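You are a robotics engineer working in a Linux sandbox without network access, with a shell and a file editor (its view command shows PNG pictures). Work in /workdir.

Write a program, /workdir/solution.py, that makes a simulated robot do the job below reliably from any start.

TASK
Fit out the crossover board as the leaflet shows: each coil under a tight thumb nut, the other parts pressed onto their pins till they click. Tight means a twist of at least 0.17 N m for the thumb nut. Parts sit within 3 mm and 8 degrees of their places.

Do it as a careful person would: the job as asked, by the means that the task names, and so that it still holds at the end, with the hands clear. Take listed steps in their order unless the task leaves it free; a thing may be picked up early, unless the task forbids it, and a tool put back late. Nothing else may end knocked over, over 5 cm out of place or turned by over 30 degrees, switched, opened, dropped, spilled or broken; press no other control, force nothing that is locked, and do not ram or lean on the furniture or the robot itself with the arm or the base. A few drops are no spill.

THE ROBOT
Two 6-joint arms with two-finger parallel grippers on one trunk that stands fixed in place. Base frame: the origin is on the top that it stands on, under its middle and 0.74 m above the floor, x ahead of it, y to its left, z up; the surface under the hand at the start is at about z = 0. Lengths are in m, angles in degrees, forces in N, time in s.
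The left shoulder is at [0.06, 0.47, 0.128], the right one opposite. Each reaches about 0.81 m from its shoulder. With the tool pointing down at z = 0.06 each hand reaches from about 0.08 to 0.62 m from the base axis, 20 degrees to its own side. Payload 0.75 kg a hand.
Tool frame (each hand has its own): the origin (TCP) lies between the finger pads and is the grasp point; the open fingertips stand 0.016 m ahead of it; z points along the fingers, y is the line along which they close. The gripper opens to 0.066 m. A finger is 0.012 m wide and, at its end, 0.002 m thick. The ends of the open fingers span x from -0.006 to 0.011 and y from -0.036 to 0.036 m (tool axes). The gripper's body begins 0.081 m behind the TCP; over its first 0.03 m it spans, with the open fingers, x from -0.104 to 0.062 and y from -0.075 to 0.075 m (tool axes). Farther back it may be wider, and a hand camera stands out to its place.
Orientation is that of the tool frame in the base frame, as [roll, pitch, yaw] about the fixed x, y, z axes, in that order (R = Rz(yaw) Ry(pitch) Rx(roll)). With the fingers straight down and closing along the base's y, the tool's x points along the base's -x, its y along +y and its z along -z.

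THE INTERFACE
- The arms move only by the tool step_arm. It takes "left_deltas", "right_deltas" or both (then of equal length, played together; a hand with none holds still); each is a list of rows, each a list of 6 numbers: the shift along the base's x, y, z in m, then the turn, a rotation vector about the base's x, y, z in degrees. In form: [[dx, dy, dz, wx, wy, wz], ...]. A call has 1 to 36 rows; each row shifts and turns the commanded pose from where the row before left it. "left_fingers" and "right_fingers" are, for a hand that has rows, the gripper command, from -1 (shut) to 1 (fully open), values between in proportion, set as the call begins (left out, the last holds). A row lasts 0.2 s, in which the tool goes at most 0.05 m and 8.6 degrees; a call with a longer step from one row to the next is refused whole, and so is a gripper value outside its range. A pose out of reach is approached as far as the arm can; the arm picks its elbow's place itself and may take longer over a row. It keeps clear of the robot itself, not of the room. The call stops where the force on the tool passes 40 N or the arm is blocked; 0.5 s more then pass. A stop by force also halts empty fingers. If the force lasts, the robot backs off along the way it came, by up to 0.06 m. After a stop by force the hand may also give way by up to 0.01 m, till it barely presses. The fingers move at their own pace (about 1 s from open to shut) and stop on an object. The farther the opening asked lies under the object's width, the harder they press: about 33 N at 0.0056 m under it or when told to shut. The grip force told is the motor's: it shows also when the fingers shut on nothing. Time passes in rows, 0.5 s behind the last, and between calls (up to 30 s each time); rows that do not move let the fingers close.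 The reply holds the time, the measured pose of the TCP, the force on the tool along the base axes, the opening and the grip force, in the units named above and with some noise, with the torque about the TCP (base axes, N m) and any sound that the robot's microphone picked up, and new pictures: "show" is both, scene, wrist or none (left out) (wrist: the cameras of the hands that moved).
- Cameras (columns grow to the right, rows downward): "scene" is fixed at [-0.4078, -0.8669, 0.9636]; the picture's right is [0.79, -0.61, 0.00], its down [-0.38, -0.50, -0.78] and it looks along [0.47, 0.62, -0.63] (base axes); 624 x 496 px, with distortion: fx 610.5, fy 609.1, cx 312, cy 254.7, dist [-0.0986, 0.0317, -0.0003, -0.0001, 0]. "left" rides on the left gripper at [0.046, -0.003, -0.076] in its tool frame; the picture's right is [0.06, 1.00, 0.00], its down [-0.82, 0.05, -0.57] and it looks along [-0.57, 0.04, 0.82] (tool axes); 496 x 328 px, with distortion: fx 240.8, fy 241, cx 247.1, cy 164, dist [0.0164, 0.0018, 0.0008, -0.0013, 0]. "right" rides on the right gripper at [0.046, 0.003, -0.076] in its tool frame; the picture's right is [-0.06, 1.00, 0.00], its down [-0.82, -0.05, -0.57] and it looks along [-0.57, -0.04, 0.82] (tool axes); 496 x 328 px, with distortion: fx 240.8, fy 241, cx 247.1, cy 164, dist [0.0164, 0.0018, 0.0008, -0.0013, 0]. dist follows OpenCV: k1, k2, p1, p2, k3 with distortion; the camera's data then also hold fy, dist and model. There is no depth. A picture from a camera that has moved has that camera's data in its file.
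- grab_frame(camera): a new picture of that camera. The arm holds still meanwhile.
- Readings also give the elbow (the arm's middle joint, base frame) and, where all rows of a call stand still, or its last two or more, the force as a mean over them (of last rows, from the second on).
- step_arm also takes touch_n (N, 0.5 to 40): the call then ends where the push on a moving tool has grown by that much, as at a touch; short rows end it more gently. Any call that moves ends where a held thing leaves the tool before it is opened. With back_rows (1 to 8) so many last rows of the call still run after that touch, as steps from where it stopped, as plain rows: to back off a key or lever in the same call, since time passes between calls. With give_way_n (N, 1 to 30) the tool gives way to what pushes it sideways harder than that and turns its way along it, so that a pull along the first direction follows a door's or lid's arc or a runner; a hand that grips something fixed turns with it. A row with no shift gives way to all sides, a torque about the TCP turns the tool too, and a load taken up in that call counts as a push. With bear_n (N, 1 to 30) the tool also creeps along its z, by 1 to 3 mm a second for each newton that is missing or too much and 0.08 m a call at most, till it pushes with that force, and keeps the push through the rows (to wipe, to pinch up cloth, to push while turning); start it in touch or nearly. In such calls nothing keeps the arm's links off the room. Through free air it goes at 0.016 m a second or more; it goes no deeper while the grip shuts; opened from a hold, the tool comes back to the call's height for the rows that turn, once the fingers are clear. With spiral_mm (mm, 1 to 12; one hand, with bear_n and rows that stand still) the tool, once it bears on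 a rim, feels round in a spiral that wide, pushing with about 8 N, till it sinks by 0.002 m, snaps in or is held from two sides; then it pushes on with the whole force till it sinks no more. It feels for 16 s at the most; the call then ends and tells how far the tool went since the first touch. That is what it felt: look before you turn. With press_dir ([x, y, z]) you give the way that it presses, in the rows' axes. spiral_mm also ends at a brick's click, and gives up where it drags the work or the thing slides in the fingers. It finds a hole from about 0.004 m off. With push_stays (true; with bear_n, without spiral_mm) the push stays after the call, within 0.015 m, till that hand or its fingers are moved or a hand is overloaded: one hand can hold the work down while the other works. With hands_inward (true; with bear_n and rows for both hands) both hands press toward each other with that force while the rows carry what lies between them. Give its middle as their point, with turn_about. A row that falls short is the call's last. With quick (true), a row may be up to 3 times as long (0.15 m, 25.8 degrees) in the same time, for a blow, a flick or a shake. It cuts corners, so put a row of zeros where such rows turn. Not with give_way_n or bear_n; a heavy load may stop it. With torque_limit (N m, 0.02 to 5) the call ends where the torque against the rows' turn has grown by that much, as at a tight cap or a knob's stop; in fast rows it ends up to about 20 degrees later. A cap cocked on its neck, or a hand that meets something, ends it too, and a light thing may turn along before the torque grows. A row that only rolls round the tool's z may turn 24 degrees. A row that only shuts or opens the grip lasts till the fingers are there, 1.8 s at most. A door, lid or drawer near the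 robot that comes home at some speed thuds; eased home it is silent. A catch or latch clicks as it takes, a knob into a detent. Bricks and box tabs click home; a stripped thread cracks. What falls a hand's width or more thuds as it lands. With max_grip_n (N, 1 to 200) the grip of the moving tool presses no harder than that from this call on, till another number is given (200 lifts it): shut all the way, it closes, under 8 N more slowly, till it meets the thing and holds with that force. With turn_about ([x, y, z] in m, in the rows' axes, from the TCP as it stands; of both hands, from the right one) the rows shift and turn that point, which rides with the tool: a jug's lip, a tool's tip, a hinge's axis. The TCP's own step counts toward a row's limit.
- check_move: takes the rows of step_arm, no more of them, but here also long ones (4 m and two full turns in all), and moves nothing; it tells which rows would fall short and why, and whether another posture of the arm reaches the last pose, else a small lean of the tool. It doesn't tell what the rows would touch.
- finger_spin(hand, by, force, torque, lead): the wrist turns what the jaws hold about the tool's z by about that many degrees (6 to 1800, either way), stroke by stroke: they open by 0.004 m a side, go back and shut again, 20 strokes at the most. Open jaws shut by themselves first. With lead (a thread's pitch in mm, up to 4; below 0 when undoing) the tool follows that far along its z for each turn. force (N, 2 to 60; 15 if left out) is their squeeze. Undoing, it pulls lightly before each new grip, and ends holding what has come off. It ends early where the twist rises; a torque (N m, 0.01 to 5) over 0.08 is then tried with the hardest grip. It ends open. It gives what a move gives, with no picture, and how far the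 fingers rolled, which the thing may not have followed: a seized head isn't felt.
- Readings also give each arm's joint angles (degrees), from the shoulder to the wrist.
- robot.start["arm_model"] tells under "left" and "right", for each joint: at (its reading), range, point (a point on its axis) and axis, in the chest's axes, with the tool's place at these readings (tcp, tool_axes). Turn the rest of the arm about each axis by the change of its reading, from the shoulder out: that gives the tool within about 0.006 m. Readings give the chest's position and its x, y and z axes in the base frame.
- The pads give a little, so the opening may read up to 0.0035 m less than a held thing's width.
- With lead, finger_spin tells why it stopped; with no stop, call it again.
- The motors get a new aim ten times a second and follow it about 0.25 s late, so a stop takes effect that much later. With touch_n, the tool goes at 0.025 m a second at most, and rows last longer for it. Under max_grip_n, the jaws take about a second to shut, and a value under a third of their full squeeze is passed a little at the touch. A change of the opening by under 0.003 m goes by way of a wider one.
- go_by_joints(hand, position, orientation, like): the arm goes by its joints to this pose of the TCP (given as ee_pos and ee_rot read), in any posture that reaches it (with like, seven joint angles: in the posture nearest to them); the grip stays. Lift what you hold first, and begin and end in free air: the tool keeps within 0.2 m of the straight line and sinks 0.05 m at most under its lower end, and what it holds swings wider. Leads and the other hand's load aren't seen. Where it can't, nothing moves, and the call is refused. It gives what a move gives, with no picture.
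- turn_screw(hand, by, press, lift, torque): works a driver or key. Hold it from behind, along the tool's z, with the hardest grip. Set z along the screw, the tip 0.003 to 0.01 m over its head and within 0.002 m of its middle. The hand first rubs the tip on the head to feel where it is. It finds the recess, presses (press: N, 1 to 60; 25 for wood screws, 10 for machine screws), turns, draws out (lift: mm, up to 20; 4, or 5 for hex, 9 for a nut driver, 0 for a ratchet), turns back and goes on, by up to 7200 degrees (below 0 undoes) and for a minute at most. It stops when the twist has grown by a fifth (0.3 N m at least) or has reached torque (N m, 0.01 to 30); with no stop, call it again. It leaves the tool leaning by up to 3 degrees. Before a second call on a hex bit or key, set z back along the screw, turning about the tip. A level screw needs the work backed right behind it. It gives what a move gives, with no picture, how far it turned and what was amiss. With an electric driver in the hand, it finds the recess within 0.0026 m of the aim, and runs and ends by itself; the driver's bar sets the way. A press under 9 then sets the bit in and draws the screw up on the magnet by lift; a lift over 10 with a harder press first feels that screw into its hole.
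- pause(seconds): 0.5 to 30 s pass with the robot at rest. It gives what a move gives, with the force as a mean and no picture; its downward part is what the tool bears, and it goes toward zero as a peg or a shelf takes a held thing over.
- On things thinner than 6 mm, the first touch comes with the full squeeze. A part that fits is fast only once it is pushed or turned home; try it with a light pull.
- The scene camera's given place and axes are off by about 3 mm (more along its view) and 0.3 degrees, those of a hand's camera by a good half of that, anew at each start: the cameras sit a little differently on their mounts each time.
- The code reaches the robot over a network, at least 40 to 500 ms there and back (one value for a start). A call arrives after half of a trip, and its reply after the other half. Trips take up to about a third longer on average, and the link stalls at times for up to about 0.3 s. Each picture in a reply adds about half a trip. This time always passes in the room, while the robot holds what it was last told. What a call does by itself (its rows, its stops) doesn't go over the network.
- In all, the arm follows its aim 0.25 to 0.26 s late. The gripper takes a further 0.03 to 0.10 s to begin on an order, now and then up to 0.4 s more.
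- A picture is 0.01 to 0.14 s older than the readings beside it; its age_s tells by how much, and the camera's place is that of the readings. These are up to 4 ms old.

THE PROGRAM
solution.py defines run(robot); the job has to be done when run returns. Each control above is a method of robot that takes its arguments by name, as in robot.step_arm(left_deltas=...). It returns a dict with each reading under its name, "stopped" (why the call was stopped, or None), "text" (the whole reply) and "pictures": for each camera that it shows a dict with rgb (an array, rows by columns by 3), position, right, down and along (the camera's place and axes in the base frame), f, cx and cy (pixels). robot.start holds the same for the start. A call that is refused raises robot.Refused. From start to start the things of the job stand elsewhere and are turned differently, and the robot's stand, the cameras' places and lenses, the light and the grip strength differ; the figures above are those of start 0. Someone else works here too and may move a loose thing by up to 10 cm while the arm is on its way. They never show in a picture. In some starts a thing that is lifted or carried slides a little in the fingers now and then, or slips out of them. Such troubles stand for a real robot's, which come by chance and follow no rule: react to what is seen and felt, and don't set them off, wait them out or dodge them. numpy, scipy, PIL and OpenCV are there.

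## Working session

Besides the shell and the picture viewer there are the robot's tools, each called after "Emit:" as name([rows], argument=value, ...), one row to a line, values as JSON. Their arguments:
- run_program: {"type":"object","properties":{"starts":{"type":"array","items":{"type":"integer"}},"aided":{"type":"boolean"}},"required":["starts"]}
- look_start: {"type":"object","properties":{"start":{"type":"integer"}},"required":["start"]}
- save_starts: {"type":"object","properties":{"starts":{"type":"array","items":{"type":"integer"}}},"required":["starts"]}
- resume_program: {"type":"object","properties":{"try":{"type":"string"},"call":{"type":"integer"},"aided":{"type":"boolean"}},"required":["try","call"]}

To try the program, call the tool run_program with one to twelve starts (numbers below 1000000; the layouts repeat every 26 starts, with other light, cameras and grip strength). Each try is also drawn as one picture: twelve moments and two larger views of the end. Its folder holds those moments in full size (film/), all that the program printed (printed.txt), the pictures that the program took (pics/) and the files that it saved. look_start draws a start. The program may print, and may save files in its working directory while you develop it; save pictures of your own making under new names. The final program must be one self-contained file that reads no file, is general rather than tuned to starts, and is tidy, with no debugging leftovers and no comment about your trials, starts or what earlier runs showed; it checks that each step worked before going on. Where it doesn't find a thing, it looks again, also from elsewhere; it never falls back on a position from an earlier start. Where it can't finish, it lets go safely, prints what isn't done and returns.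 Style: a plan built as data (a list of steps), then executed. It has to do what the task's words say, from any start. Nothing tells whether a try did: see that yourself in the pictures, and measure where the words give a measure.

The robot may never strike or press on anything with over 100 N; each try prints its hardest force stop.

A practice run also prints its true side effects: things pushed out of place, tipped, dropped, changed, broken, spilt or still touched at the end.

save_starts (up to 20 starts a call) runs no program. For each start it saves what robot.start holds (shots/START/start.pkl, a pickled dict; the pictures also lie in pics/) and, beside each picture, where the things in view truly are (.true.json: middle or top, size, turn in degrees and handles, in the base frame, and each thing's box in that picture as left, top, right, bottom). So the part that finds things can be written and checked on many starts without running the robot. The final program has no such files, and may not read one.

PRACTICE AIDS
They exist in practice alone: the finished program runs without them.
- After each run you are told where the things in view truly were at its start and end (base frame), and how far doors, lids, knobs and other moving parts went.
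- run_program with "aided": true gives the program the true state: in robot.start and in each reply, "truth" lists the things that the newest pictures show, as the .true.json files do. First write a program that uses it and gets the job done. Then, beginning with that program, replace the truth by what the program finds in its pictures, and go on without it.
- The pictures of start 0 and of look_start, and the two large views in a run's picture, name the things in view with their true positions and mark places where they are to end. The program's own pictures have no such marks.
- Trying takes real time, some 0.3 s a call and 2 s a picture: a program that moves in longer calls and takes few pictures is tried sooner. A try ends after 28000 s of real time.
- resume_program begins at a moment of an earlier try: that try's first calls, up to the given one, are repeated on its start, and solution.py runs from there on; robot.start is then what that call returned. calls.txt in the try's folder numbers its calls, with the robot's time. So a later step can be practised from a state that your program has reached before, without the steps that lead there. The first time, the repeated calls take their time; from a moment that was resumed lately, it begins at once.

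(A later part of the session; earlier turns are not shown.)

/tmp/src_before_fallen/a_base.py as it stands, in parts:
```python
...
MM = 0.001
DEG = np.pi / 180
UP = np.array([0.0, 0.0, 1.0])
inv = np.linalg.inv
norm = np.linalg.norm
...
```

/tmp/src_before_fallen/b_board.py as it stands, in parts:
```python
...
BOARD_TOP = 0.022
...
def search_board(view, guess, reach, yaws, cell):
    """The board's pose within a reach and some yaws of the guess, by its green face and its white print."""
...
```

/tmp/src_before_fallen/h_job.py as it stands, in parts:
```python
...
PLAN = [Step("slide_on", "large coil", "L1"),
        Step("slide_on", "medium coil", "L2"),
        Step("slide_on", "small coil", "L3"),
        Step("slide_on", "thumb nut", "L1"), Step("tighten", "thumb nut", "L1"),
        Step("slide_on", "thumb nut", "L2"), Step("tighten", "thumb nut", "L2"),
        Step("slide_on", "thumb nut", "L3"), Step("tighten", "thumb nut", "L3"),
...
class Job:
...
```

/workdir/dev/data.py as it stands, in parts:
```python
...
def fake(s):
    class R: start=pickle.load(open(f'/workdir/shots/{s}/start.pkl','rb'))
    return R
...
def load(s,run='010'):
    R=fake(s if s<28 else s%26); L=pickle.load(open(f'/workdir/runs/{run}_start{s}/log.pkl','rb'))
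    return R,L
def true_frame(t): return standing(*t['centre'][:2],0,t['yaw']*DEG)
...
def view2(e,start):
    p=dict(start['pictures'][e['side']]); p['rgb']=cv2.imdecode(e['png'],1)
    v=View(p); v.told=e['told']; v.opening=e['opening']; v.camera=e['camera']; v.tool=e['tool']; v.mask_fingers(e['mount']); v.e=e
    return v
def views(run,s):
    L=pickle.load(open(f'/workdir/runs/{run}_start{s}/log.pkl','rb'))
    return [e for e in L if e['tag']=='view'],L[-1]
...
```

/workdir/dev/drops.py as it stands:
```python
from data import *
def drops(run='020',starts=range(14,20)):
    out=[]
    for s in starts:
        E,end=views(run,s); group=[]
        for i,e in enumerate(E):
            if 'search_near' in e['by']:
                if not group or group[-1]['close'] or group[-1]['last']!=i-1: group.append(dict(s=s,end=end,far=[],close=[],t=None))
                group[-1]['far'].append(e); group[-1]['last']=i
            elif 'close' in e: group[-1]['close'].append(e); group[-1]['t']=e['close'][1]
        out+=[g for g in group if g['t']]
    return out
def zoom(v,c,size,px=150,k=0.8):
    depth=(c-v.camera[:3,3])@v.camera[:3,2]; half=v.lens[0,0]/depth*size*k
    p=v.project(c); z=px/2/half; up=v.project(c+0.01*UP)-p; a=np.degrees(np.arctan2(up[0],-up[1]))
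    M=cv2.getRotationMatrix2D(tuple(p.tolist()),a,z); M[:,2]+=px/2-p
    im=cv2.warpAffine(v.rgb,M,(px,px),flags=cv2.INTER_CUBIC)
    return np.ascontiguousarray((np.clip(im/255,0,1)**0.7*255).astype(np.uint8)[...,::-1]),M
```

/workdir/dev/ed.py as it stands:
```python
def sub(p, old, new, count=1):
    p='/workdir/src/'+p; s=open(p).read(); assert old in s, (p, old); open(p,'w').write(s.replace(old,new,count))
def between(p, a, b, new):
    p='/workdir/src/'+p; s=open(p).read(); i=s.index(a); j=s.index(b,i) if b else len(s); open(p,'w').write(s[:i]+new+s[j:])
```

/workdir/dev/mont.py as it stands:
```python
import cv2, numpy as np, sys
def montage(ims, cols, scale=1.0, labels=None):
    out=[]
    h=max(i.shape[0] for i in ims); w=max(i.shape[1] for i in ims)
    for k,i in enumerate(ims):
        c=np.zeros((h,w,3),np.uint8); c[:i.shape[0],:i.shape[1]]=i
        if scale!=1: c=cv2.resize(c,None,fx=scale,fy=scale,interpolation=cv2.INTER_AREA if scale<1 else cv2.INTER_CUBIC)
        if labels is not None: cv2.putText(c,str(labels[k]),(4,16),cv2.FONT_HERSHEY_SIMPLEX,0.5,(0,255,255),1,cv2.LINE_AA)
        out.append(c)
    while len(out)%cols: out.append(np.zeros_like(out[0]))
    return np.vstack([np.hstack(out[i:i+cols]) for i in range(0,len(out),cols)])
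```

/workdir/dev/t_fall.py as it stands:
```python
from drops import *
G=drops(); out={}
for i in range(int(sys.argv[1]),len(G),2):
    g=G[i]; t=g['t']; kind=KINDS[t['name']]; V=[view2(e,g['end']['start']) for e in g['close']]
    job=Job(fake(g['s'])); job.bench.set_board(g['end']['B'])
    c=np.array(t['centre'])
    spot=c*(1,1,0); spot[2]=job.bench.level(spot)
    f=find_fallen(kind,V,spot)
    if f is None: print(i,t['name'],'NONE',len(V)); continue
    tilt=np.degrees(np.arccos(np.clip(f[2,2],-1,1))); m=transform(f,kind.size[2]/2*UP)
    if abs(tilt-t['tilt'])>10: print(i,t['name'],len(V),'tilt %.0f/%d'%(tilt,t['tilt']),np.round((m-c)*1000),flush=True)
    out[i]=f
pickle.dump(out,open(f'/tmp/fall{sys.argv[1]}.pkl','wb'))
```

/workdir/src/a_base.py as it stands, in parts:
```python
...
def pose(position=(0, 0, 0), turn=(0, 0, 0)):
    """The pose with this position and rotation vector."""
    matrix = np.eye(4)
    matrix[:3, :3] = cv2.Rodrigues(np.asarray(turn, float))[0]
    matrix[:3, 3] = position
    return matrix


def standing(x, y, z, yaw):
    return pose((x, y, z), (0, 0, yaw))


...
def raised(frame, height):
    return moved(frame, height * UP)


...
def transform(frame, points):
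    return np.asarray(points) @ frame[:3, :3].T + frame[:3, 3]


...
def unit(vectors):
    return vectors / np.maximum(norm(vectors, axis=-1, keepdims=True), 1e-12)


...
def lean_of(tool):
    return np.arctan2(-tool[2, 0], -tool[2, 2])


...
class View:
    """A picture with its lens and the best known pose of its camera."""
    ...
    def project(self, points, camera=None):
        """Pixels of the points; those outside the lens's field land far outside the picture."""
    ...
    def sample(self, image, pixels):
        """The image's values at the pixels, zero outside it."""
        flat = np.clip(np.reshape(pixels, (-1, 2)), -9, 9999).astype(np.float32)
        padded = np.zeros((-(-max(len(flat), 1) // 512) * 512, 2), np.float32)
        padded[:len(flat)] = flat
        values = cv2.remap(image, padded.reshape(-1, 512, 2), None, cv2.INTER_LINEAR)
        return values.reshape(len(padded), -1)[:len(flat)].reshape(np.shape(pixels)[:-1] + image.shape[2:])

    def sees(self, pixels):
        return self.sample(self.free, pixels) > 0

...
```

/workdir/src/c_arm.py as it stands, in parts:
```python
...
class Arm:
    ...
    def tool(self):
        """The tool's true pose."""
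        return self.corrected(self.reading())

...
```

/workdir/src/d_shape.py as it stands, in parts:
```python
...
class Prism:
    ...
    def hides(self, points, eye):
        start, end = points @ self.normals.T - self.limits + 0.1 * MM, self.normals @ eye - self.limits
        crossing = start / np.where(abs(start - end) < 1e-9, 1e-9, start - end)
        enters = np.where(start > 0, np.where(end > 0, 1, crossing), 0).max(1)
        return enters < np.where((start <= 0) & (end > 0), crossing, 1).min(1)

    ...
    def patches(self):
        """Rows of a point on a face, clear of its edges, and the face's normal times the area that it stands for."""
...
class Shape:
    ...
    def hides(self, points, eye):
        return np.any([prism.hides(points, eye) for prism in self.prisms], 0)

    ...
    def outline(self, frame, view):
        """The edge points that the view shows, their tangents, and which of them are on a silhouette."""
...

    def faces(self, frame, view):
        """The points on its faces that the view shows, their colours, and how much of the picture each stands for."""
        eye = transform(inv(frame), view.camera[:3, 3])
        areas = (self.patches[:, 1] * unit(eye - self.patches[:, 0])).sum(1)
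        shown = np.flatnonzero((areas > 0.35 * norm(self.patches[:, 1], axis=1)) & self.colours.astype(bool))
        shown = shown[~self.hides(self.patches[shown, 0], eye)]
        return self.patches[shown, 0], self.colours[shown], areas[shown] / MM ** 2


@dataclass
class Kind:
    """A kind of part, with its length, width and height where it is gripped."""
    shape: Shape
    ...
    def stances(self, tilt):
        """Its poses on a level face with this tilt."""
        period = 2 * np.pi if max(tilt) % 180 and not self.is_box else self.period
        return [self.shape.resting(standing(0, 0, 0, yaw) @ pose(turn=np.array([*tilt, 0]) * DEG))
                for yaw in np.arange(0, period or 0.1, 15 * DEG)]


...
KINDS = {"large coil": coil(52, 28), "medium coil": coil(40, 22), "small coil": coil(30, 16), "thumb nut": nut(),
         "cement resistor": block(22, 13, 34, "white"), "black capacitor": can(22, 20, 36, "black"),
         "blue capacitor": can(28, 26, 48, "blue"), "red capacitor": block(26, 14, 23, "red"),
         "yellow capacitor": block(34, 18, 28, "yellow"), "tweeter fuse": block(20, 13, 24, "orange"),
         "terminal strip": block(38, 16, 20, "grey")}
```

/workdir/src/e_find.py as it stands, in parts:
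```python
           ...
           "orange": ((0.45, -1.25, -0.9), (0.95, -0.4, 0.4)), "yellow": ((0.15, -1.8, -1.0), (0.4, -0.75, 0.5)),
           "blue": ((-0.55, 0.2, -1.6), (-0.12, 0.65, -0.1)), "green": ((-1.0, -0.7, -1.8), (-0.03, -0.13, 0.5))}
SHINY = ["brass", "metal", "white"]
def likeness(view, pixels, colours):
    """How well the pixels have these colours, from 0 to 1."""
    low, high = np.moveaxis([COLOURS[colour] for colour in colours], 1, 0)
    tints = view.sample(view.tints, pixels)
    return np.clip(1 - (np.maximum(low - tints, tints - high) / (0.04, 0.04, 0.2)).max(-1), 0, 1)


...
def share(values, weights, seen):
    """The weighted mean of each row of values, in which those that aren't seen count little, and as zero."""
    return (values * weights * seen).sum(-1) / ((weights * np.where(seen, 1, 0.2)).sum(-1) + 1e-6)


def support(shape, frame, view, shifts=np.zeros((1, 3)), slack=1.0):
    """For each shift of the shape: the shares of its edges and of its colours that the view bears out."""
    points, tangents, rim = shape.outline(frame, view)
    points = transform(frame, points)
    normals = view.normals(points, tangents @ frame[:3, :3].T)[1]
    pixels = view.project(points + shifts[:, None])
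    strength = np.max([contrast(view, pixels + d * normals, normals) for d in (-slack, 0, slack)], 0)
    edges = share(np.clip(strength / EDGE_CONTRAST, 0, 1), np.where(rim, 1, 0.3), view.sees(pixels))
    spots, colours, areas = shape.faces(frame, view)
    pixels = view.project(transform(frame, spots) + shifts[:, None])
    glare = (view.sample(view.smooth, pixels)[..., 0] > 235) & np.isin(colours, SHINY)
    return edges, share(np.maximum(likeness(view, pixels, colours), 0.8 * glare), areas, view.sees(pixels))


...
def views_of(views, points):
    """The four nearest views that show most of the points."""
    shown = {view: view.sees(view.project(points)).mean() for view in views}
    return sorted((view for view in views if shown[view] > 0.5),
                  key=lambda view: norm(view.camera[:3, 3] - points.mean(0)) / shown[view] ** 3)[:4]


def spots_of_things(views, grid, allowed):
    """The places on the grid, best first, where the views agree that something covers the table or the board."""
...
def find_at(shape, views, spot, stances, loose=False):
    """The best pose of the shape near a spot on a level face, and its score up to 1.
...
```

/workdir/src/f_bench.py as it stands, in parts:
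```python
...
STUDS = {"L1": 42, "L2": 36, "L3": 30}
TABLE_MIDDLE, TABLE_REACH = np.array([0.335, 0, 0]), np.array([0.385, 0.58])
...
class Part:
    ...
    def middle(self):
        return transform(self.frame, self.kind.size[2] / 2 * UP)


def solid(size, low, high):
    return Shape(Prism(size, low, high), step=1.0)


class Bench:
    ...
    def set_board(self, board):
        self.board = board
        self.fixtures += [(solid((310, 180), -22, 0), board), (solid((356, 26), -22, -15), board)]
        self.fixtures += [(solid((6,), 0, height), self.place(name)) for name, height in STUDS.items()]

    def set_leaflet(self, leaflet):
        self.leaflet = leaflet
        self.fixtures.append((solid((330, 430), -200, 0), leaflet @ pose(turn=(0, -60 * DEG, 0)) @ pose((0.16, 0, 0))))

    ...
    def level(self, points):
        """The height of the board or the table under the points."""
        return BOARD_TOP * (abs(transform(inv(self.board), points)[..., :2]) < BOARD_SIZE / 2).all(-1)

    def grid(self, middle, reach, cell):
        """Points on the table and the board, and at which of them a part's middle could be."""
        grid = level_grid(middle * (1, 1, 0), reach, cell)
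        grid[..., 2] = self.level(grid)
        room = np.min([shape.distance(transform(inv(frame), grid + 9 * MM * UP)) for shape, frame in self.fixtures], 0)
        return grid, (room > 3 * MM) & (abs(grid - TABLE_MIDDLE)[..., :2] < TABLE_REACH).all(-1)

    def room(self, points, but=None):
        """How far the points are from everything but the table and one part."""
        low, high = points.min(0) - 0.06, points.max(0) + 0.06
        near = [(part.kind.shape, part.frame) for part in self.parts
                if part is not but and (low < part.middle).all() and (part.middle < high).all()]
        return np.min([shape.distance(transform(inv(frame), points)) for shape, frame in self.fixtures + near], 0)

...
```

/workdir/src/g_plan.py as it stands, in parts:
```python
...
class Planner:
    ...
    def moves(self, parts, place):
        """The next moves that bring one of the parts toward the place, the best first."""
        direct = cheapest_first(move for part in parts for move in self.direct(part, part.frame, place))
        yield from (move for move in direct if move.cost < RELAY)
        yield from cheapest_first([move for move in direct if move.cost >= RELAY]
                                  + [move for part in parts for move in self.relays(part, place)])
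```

View /tmp/a.png

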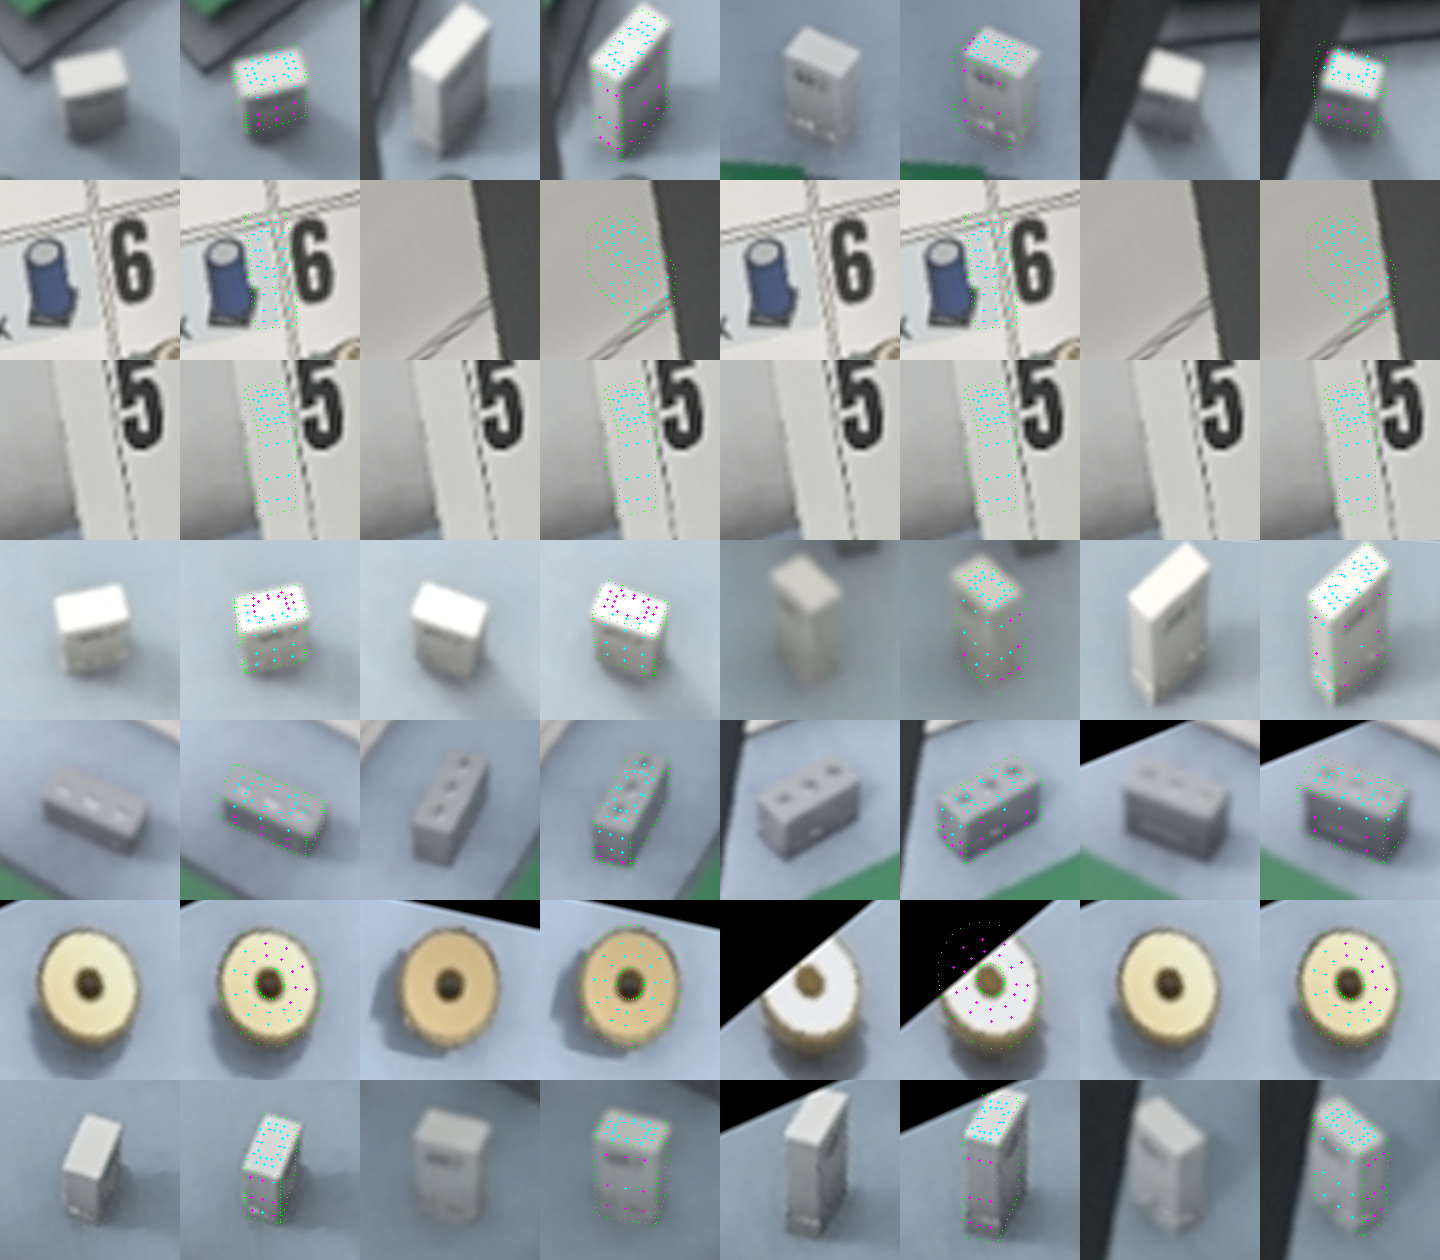

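```bash
cd /workdir/dev; export OMP_NUM_THREADS=1; python3 - <<'E'
from ed import *
sub('f_bench.py','solid((330, 430), -200, 0)','solid((330, 430), -450, 0)')
between('d_shape.py','    def faces(self','@dataclass','''    def faces(self, frame, view):
        """The points on its faces that the view shows, their colours and their weights: the well lit count most."""
        points, areas = self.patches[:, 0], self.patches[:, 1] / MM ** 2
        eye = transform(inv(frame), view.camera[:3, 3])
        facing = (unit(areas) * unit(eye - points)).sum(1)
        shown = np.flatnonzero((facing > 0.35) & self.colours.astype(bool))
        shown = shown[~self.hides(points[shown], eye)]
        weights = facing * (0.3 * norm(areas, axis=1) + np.maximum(areas @ frame[2, :3], 0))
        return points[shown], self.colours[shown], weights[shown]


''')
sub('e_find.py','spots, colours, areas = shape.faces','spots, colours, weights = shape.faces')
sub('e_find.py','''    glare = (view.sample(view.smooth, pixels)[..., 0] > 235) & np.isin(colours, SHINY)
    return edges, share(np.maximum(likeness(view, pixels, colours), 0.8 * glare), areas, view.sees(pixels))''',
'''    glare = np.maximum(view.sample(view.smooth, pixels)[..., 0] > 235, likeness(view, pixels, ["glare"]))
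    matches = np.maximum(likeness(view, pixels, colours), 0.8 * glare * np.isin(colours, SHINY))
    return edges, share(matches, weights, view.sees(pixels))''')
sub('e_find.py','''(-0.03, -0.13, 0.5))}''','''(-0.03, -0.13, 0.5)),
           "glare": ((0.09, -0.4, 0.35), (0.25, -0.05, 2.0))}''')
E
(python3 t_find.py 019 1 3 4 7 > /tmp/g0.txt & python3 t_find.py 020 8 12 15 17 18 19 > /tmp/g1.txt; wait); cat /tmp/g0.txt /tmp/g1.txt;  (python3 t_fall.py 0 > /tmp/f0.txt &  python3 t_fall.py 1 > /tmp/f1.txt; wait); cat /tmp/f0.txt /tmp/f1.txt
```

```text
1 15/23 larco 100/53 medco 95/52 smaco 88/72 thunu 97,98,95/28 cemre 86,83/55 blaca 76/51 bluca 85/44 redca 81/0 yelca 92/0 twefu 88/0 terst 70,71/56 48
3 14/23 larco 97/52 medco 94/53 smaco 99/59 thunu 98,97/91 cemre 81,79/54 blaca 91/51 bluca 92/43 redca 94/0 yelca 74/0 twefu 83/0 terst 79,76/53 39
4 15/32 larco 95/66 medco 99/57 smaco 95/75 thunu 97,95,93/30 cemre 81,73/56 blaca 88/55 bluca 91/55 redca 89/0 yelca 79/0 twefu 86/0 terst 78,75/52 54
7 15/31 larco 80/66 medco 100/57 smaco 100/56 thunu 98,97,83/22 cemre 78,63/66 blaca 84/63 bluca 86/51 redca 95/0 yelca 89/0 twefu 87/0 terst 82,77/53 45
8 15/28 larco 100/49 medco 99/55 smaco 90/62 thunu 98,95,96/21 cemre 72,75/59 blaca 90/50 bluca 86/44 redca 98/0 yelca 99/0 twefu 93/0 terst 92,76/53 51
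12 15/29 larco 92/47 medco 91/56 smaco 99/60 thunu 96,94,90/33 cemre 89,80/56 blaca 87/49 bluca 80/46 redca 93/0 yelca 88/0 twefu 87/0 terst 74,78/69 54
15 15/28 larco 100/49 medco 98/54 smaco 100/64 thunu 97,94,97/25 cemre 85,85/55 blaca 85/54 bluca 87/48 redca 95/0 yelca 87/0 twefu 81/0 terst MISS,79/74 48
17 15/28 larco 99/48 medco 99/58 smaco 99/54 thunu 94,95,98/32 cemre 98,67/62 blaca 91/55 bluca 89/44 redca 95/0 yelca 97/0 twefu 95/0 terst 82,76/51 43
18 15/28 larco 99/45 medco 99/54 smaco 99/62 thunu 99,96,91/29 cemre 87,77/64 blaca 87/56 bluca 84/69 redca 90/0 yelca 96/0 twefu 93/0 terst 81,81/42 38
19 15/27 larco 99/64 medco 99/60 smaco 99/74 thunu 90,84,91/34 cemre 96,MISS/52 blaca 87/58 bluca 94/57 redca 94/0 yelca 98/0 twefu 96/0 terst 86,87/55 43
```

```bash
cd /workdir/dev; export OMP_NUM_THREADS=1; cat > t_tmp.py <<'E'
from drops import *
rows=[]
E,end=views('020',19); S=[e for e in E if 'survey' in e['by']][:22]; V=[view2(e,end['start']) for e in S]
T={tuple(t['centre']):t for e in S for t in e['truth'] if t['name']=='cement resistor'}; print(T)
kind=KINDS['cement resistor']; job=Job(fake(19)); b=job.bench; b.set_board(end['B']); b.set_leaflet(end['leaflet'])
spots=spots_of_things(V,*b.grid(TABLE_MIDDLE,TABLE_REACH,4*MM))
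for t in T.values():
    f0=true_frame(t); sp=min(spots,key=lambda p:norm(p-f0[:3,3])); sc,f=find_at(kind.shape,V,sp,kind.stances((0,0)))
    sc2,f0=find_at(kind.shape,V,f0[:3,3],kind.stances((0,0)))
    W=views_of(V,transform(f0,1.2*kind.shape.points[::5])); row=[]
    print((sp-f0[:3,3])*1000,sc,sc2,[np.round(np.array(support(kind.shape,f0,v))[:,0],2) for v in W])
    for v in (W*4)[:4]:
        im,M=zoom(v,transform(f0,kind.shape.middle),kind.size.max(),px=240,k=1.6)
        pts,_,rim=kind.shape.outline(f0,v)
        for q in v.project(transform(f0,pts))@M[:,:2].T+M[:,2]: cv2.circle(im,tuple(np.round(q).astype(int).tolist()),0,(0,255,0),-1)
        row+=[im]
    rows.append(np.hstack(row))
cv2.imwrite('/tmp/a.png',np.vstack(rows))
E
python3 t_tmp.py
```

```text
{(-0.006, -0.074, 0.017): {'name': 'cement resistor', 'centre': [-0.006, -0.074, 0.017], 'size': [0.022, 0.013, 0.034], 'yaw': 2.0, 'tilt': 0, 'foot_top_z': [0.0, 0.034]}, (0.07, -0.312, 0.017): {'name': 'cement resistor', 'centre': [0.07, -0.312, 0.017], 'size': [0.022, 0.013, 0.034], 'yaw': 87.0, 'tilt': 0, 'foot_top_z': [0.0, 0.034]}}
[-2.54 -0.05 -0.02] 0.33239182036635434 0.33260567783924033 [array([0.76, 0.77]), array([0.82, 0.77]), array([0.52, 0.  ]), array([0.23, 0.  ])]
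[ 0.5  -2.95 -0.2 ] 0.9638158345235418 0.9641668992820689 [array([0.99, 1.  ]), array([0.96, 1.  ]), array([0.95, 1.  ])]
```

View /tmp/a.png

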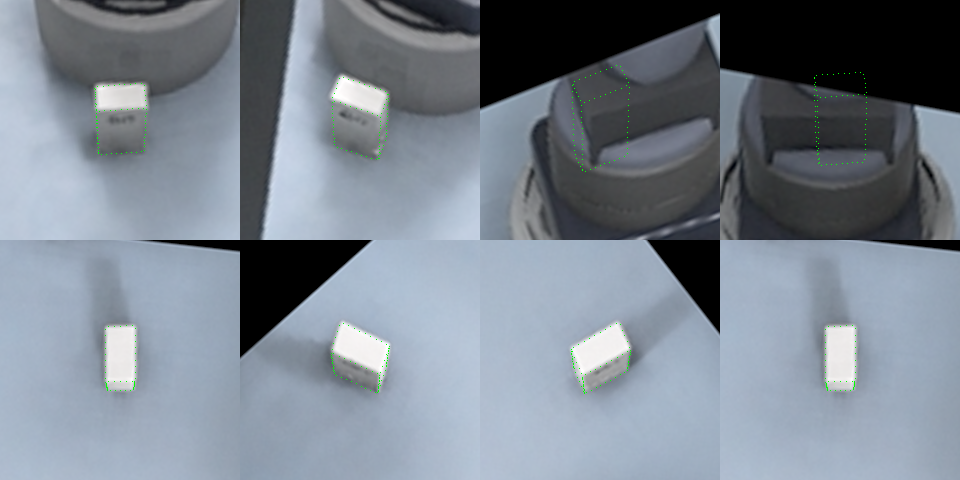

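```bash
cd /workdir/dev; export OMP_NUM_THREADS=1; python3 - <<'E'
from ed import *
between('f_bench.py','    def hides(',None,'''    def hides(self, points, eye):
        """Which of the points are behind something."""
        things = self.fixtures + [(part.kind.shape, part.frame) for part in self.parts]
        return np.any([shape.hides(transform(inv(frame), points), transform(inv(frame), eye)) for shape, frame in things], 0)

    def identify(self, views, spots, wanted, strays):
        """Adds the parts at the spots, at most as many of each name as are wanted. Strays may lie in any way."""
        finds, wanted = [], list(wanted)
        for spot in spots:
            clear = [view for view in views if not self.hides([spot + 12 * MM * UP], view.camera[:3, 3])[0]]
            finds += [(*find_at(KINDS[name].shape, clear, spot, KINDS[name].stances(tilt)), name)
                      for name in set(wanted) for tilt in KINDS[name].rests[:None if strays else 1]]
        for score, frame, name in sorted(finds, key=lambda find: -find[0]):
            part = Part(name, frame, not strays, strays)
            if score > 0.5 and name in wanted and all(norm((part.middle - p.middle)[:2]) > 0.018 for p in self.parts):
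                self.parts.append(part)
                wanted.remove(name)
''')
E
cat > t_plan.py <<'E'
from data import *
import json
def truth(s):
    R=fake(s); T={}
    for cam in ('scene','left','right'):
        for t in json.load(open(f'/workdir/shots/{s}/pics/000_{cam}.true.json'))['things']: T[(t['name'],tuple(t['centre']))]=t
    return R,list(T.values())
FALL=sys.argv[1]=='fall'
for s in map(int,sys.argv[2:]):
    R,T=truth(s); t0=time.time(); rng=np.random.default_rng(s)
    job=Job(R); b=job.bench
    scene=View(R.start['pictures']['scene'])
    b.set_board(search_board(scene,standing(0.3,0,BOARD_TOP,-90*DEG),0.2,np.arange(-30,31,3)*DEG,3*MM))
    for t in T:
        if t['name'] in KINDS: b.parts.append(Part(t['name'],true_frame(t)))
        if t['name']=='leaflet': y=(t['yaw']+90)*DEG; b.set_leaflet(standing(*t['centre'][:2],0,y)@pose((-0.0965,0,0)))
    out=[]
    for st in PLAN:
        if st.action not in ('slide_on','press_on'): continue
        place=b.place(st.place)
        if st.name=='thumb nut': place=raised(place,(STUDS[st.place]-8)*MM)
        loose=[p for p in b.parts if p.name==st.name and not p.place]
        if not loose: out.append(st.place+':-'); continue
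        o=st.place+':'
        if FALL:
            p=loose[0]; loose=[p]; k=p.kind; tilts=list(k.rests[1:])+[(0,180)]*(st.name=='thumb nut')
            for _ in range(100):
                tilt=tilts[rng.integers(len(tilts))]; u=rng.random(); spot=(u*p.frame[:3,3]+(1-u)*place[:3,3]+rng.normal(0,0.03,3))*(1,1,0); spot[2]=b.level(spot)
                f=standing(*spot,rng.uniform(0,6.28))@k.stances(tilt)[0]
                if b.room(transform(f,k.shape.points)+0.002*UP,p).min()>0.002: break
            p.frame=f; o+=f"[{'B' if spot[2] else ''}{tilt[0]},{tilt[1]}]"
        for i in range(6):
            m=next(job.planner.moves(loose,place),None)
            if m is None:
                o+='NONE(room %.0f, %s)'%(1000*b.room(transform(loose[0].frame,loose[0].kind.shape.points)+0.008*UP,loose[0]).min(),loose[0].middle[:2]); loose[0].frame=place; loose[0].place=st.place; break
            lean=np.degrees(lean_of(m.grasp.tool(m.part.frame)))
            o+=f"{m.grasp.arm.side[0]}{m.cost:.0f}"+(f"/{lean:.0f}" if abs(lean)>1 else '')+('' if m.is_last else '>' if m.goal[2,3]>0.02 and b.level(m.goal[:3,3]) else 'T>'); m.part.frame=m.goal
            if m.is_last: m.part.place=st.place; break
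        out.append(o)
    print(s,' '.join(out),'%.0fs'%(time.time()-t0),flush=True)
E
(python3 t_plan.py fall 0 1 2 > /tmp/g0.txt 2>&1 & python3 t_plan.py up 0 1 2 3 4 5 6 7 8 9 10 11 12 > /tmp/g1.txt 2>&1; wait); cat /tmp/g0.txt /tmp/g1.txt
```

```text
0 L1:[0,90]l58>r19/-35>l0 L2:- L3:[0,90]l58>r27/55>r0 L1:[B0,90]l59>r27/55>l2 L2:[0,180]l75/-35T>r35/45>r1 L3:[B0,90]l47/-40>r1 R1:[90,0]r66>r23/-35>r0 R2:[90,0]r23/-35>r1 C2:[B0,180]r71/-45>r20/-35>r0 C1:[0,92]r58/-2>r19/-35>l1 C4:[B0,90]r84/-45>r19/-35>r0 C3:[0,90]r18/-35>r0 F1:[0,90]r21/-35>r0 IN:[B90,0]l71>r30/-35T>r2 OUT:[0,90]r22/-45>r1 187s
1 L1:[0,90]l20/-35>l0 L2:[0,90]l20/-35>l0 L3:[B0,90]l58>r27/55>r0 L1:[0,180]l73/-35>r33/-45>l1 L2:[B0,90]NONE(room 11, [0.4  0.01]) L3:[0,90]l58>r26/55>r1 R1:[B0,90]r21/-35>r0 R2:[90,0]r25/-35>r0 C2:[B0,92]l21/-37>l0 C1:[0,180]r75/-35T>l24/-35>l1 C4:[0,90]r28/-35>r0 C3:[90,0]r29/-35>l0 F1:[B90,0]NONE(room 5, [ 0.35 -0.12]) IN:[B90,0]l78/15>r28/50>l3 OUT:[90,0]r28/50>r1 110s
2 L1:[B0,90]NONE(room 3, [0.38 0.07]) L2:[0,90]l58>r20/45>l0 L3:[B0,90]NONE(room 3, [0.32 0.09]) L1:[0,180]l84/-40T>l33/45>l1 L2:[B0,180]NONE(room 11, [0.33 0.14]) L3:[B0,180]l119>l73/-35>r42/50>r1 R1:[90,0]r28/-35>r0 R2:[90,0]r31/45>r0 C2:[0,180]r72/-35>r23/-35>l0 C1:[0,180]r71/-35T>r24/-35>l0 C4:[0,90]r20/-35>r0 C3:[B90,0]r24/-40>l0 F1:[B0,90]r21/-35>r0 IN:[0,90]r24/-45>l2 OUT:[0,90]r22/50>r1 155s
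0 L1:l0 L2:- L3:l11>r0 L1:l1 L2:r1 L3:l14>r1 R1:r0 R2:r0 C2:r0 C1:l14 C4:r17/-15>r0 C3:r2 F1:r0 IN:r2 OUT:r1 13s
1 L1:l0 L2:l0 L3:l11>r0 L1:l1 L2:l1 L3:l21/-15>r1 R1:r1 R2:r1 C2:r10>l0 C1:r11>l1 C4:r2 C3:r1 F1:r1 IN:r12>l2 OUT:r4 17s
2 L1:l15/15>l0 L2:l0 L3:l10>r0 L1:l1 L2:l1 L3:l14>r1 R1:r5 R2:r4 C2:r10>l0 C1:r11>l0 C4:r0 C3:r1 F1:r1 IN:r12>l2 OUT:r12 25s
3 L1:l0 L2:l0 L3:l10>r0 L1:l1 L2:l1 L3:l14>r1 R1:r0 R2:r1 C2:r12>l0 C1:r11>l0 C4:r0 C3:r0 F1:l14>r0 IN:r8 OUT:r6 18s
4 L1:l0 L2:l0 L3:r0 L1:l1 L2:l1 L3:l6 R1:r1 R2:r1 C2:- C1:r14/-15>l0 C4:r0 C3:r3 F1:r0 IN:r3 OUT:r1 6s
5 L1:l0 L2:l0 L3:l10>r0 L1:l1 L2:l1 L3:l14>r1 R1:r0 R2:r11 C2:l1 C1:l3 C4:r0 C3:r0 F1:r0 IN:r7 OUT:r0 8s
6 L1:l0 L2:l3 L3:l0 L1:l1 L2:l1 L3:l1 R1:r1 R2:r6 C2:r13/15>l0 C1:r14/15>l1 C4:r0 C3:r13/15>l0 F1:r7 IN:l2 OUT:r0 10s
7 L1:l0 L2:l0 L3:l10>r0 L1:l1 L2:l1 L3:l18/-15>r1 R1:r1 R2:r12 C2:r4 C1:r11>l1 C4:l15/15>r0 C3:r0 F1:r0 IN:r4 OUT:r0 14s
8 L1:l0 L2:l0 L3:l1 L1:l1 L2:l1 L3:- R1:r0 R2:r3 C2:r12>l0 C1:l1 C4:r1 C3:r12>l0 F1:r0 IN:r14>l2 OUT:r0 14s
9 L1:l0 L2:l0 L3:l10>r0 L1:l1 L2:l1 L3:l14>r1 R1:r0 R2:r1 C2:r10>l0 C1:r11>l0 C4:r1 C3:r1 F1:r0 IN:r7 OUT:r1 13s
10 L1:l0 L2:l2 L3:l10>r0 L1:l1 L2:l1 L3:r1 R1:r1 R2:r1 C2:r13>l0 C1:l1 C4:r0 C3:r0 F1:r1 IN:r12>l2 OUT:r18/-15>r1 15s
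11 L1:l0 L2:r13 L3:l14/-15>r0 L1:l1 L2:l2 L3:l15>r1 R1:r1 R2:r14 C2:r0 C1:r6 C4:r1 C3:r1 F1:r0 IN:r2 OUT:r2 9s
12 L1:l0 L2:l0 L3:l0 L1:l1 L2:l1 L3:l4 R1:r0 R2:r2 C2:r10>l0 C1:r11>l1 C4:r5 C3:r2 F1:r1 IN:r12>l2 OUT:r0 11s
```

```bash
cd /workdir; ls; wc -l src/* dev/*.py; cat dev/build.sh; cat dev/trace.py
```

```text
__pycache__
dev
pics
runs
shots
solution.py
src
start0
v
   240 src/a_base.py
   101 src/b_board.py
   217 src/c_arm.py
   160 src/d_shape.py
   181 src/e_find.py
   103 src/f_bench.py
   139 src/g_plan.py
   408 src/h_job.py
    58 dev/board0.py
    28 dev/cover.py
    44 dev/data.py
    18 dev/drops.py
     4 dev/ed.py
    35 dev/errfit.py
    31 dev/fing.py
    54 dev/fing2.py
    20 dev/geo.py
    15 dev/ik.py
    12 dev/kin.py
    37 dev/lay.py
    11 dev/mont.py
    20 dev/plot.py
    19 dev/recal.py
    25 dev/t_board.py
    17 dev/t_cal.py
    40 dev/t_cal2.py
    28 dev/t_dims.py
    13 dev/t_fall.py
    22 dev/t_find.py
    32 dev/t_fit.py
    19 dev/t_fric.py
    21 dev/t_fric2.py
    16 dev/t_hand.py
    18 dev/t_joint.py
    15 dev/t_peck.py
    40 dev/t_plan.py
    17 dev/t_press.py
    20 dev/t_press2.py
    18 dev/t_tmp.py
    90 dev/trace.py
    16 dev/x1.py
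    25 dev/x2.py
    26 dev/x3.py
    36 dev/x4.py
    12 dev/x5.py
    54 dev/x6.py
    50 dev/x_common.py
    29 dev/xlib.py
  2654 total
#!/bin/bash
# build.sh final | dev [extra.py]
cd /workdir
if [ "$1" = final ]; then cat src/[a-z]_*.py > solution.py; else
 (cat src/[a-z]_*.py; echo; [ -n "$2" ] && cat $2; echo "_QUIET={'travel','look_from','in_hand','loose_parts','identify','route','make_way','can_reach','home'}"; cat dev/trace.py) > solution.py; fi
python3 -m py_compile solution.py && wc -l solution.py


# ---- development tracer (not part of the final program)
import sys,pickle,time,traceback,functools
np.set_printoptions(suppress=True,linewidth=200,precision=1)
_LOG=[]; _ST=dict(depth=0,clock=0,job=None,calls=0,truth={})
def _p(*a): print('%6.1f'%_ST['clock'],' '*_ST['depth'],*a,file=_ST['f'],flush=True)
def _fr(f): return f'{f[:3,3]*1000} yaw {yaw_of(f)/DEG:.1f} tilt {np.degrees(f[:2,2])}'
def _d(x):
    if isinstance(x,Arm): return x.side
    if isinstance(x,Part): return f'{x.name}@{_fr(x.frame)}'
    if isinstance(x,Grasp): return f'G({x.arm.side} w{x.width*1000:.0f} c{x.cost:.1f})'
    if isinstance(x,np.ndarray) and x.shape==(4,4): return _fr(x)
    if isinstance(x,(tuple,list)): return '('+', '.join(map(_d,x[:6]))+')'
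    if isinstance(x,(float,np.floating)): return f'{x:.4f}'
    if isinstance(x,(View,dict,Shape)): return '.'
    return str(x)
def _wrap(cls,name,pre=True):
    f=getattr(cls,name)
    @functools.wraps(f)
    def g(self,*a,**k):
        if pre: _p('>',name,*map(_d,a))
        _ST['depth']+=1
        try: r=f(self,*a,**k)
        except Setback as e: _ST['depth']-=1; _p('!',name,e); raise
        _ST['depth']-=1
        if r is not None: _p('<',name,_d(r))
        return r
    setattr(cls,name,g)
_step=Arm.step
def _tstep(self,rows,opening=None,**o):
    r=_step(self,rows,opening,**o); _ST['clock']=r['clock']; _ST['calls']+=1; t=self.tool(); s=self.side
    ex=[l for l in r['text'].split('\n') if not l.startswith(('left_','right_','chest','clock','left joints','right joints','stopped in','stops so far'))]
    _p(f"{_ST['calls']}.",s[0],len(rows),{k:v for k,v in o.items() if k!='press_dir'} or '','' if opening is None else f'o{opening*1000:.0f}',t[:3,3]*1000,'t',np.degrees(t[:2,2]),'h%.1f'%(heading_of(t)/DEG),'F',*r[s+'_contact_force'],'Tz',r[s+'_wrist_torque'][2],'w%.1f'%(self.opening()*1000),r[s+'_grip_force'],(r['stopped'] or '').replace('stopped in ','')[:75],ex or '')
    _LOG.append(dict(tag='step',side=s,rows=np.array(rows),opening=opening,o=o,r={k:v for k,v in r.items() if k not in('pictures',)},tool=t,goal=_ST.get('goal'),offsets=self.offsets,aim=self.aim))
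    return r
Arm.step=_tstep
_rt=Arm.rows_through
def _trt(self,path,pace): _ST['goal']=path[-1]; return _rt(self,path,pace)
Arm.rows_through=_trt
_settle=Arm.settle
def _tsettle(self,goal,**k):
    e0=difference(goal,self.tool()); n=_ST['calls']; _ST['depth']+=2; _settle(self,goal,**k); _ST['depth']-=2
    sc=[1000]*3+[57.3]*3; _p('settle',e0*sc,'->',difference(goal,self.tool())*sc,_ST['calls']-n)
Arm.settle=_tsettle
_look=Arm.look
def _tlook(self):
    v=_look(self); _ST['calls']+=1; n=sum(e['tag']=='view' for e in _LOG); _p(f"{_ST['calls']}.",'look',n)
    _LOG.append(dict(tag='view',side=self.side,call=_ST['calls'],png=cv2.imencode('.png',v.rgb.astype(np.uint8))[1],told=v.told,opening=v.opening,camera=v.camera,tool=v.tool,mount=self.mount,
        held=None if self.load is None else self.held.copy(),load=self.load and self.load.name,by=[f.name for f in traceback.extract_stack()[-9:-1] if f.name!='g'],parts=[(p.name,p.frame.copy(),p.place) for p in _ST['job'].bench.parts],truth=_ST.get('last')))
    return v
Arm.look=_tlook
_find_at=find_at
def find_at(shape,views,spot,turns,*a,**k):
    r=_find_at(shape,views,spot,turns,*a,**k)
    if len(views)<=2 and r[1] is not None and sys._getframe(1).f_code.co_name not in('identify','<listcomp>','<genexpr>'): _p('find_at %.2f'%r[0],_fr(r[1]),'moved',(r[1][:3,3]-spot)*1000)
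    return r
_fit_print=fit_print
def fit_print(view,*a,**k):
    r=_fit_print(view,*a,**k); _p('print',r[1],difference(r[0],view.camera)*([1000]*3+[57.3]*3)); return r
_ih=Job.in_hand
def _tih(self,arm,view):
    h=arm.held; r=_ih(self,arm,view); _p('in_hand',r[:3,3]*1000,'change',difference(r,h)*([1000]*3+[57.3]*3)); return r
Job.in_hand=_tih
for _n,_f in list(vars(Job).items()):
    if callable(_f) and not isinstance(_f,staticmethod) and _n not in _QUIET and not _n.startswith('_'): _wrap(Job,_n)
_init=Job.__init__
def _tinit(self,robot): _init(self,robot); _ST['job']=self
Job.__init__=_tinit
_ident=Bench.identify
def _tident(self,*a,**k):
    n=len(self.parts); r=_ident(self,*a,**k)
    for p in self.parts[n:]: _p('found',_d(p))
    return r
Bench.identify=_tident
_run=run
def run(robot):
    _ST['f']=open('out.txt','w'); t0=time.process_time()
    class P:
        def __getattr__(s,k): return getattr(robot,k)
        def grab_frame(s,camera):
            r=robot.grab_frame(camera=camera); _ST['last']=r.get('truth')
            if camera=='scene': _ST['calls']+=1
            return r
    try: _run(P())
    except Exception: _p(traceback.format_exc()); print(traceback.format_exc()[-400:])
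    finally:
        j=_ST['job']; _p('cpu',time.process_time()-t0)
        _LOG.append(dict(tag='end',B=j.bench.board,leaflet=j.bench.leaflet,offsets=[a.offsets for a in j.arms],mounts=[a.mount for a in j.arms],start={k:v for k,v in robot.start.items() if k!='truth'}))
        pickle.dump(_LOG,open('log.pkl','wb'))
```

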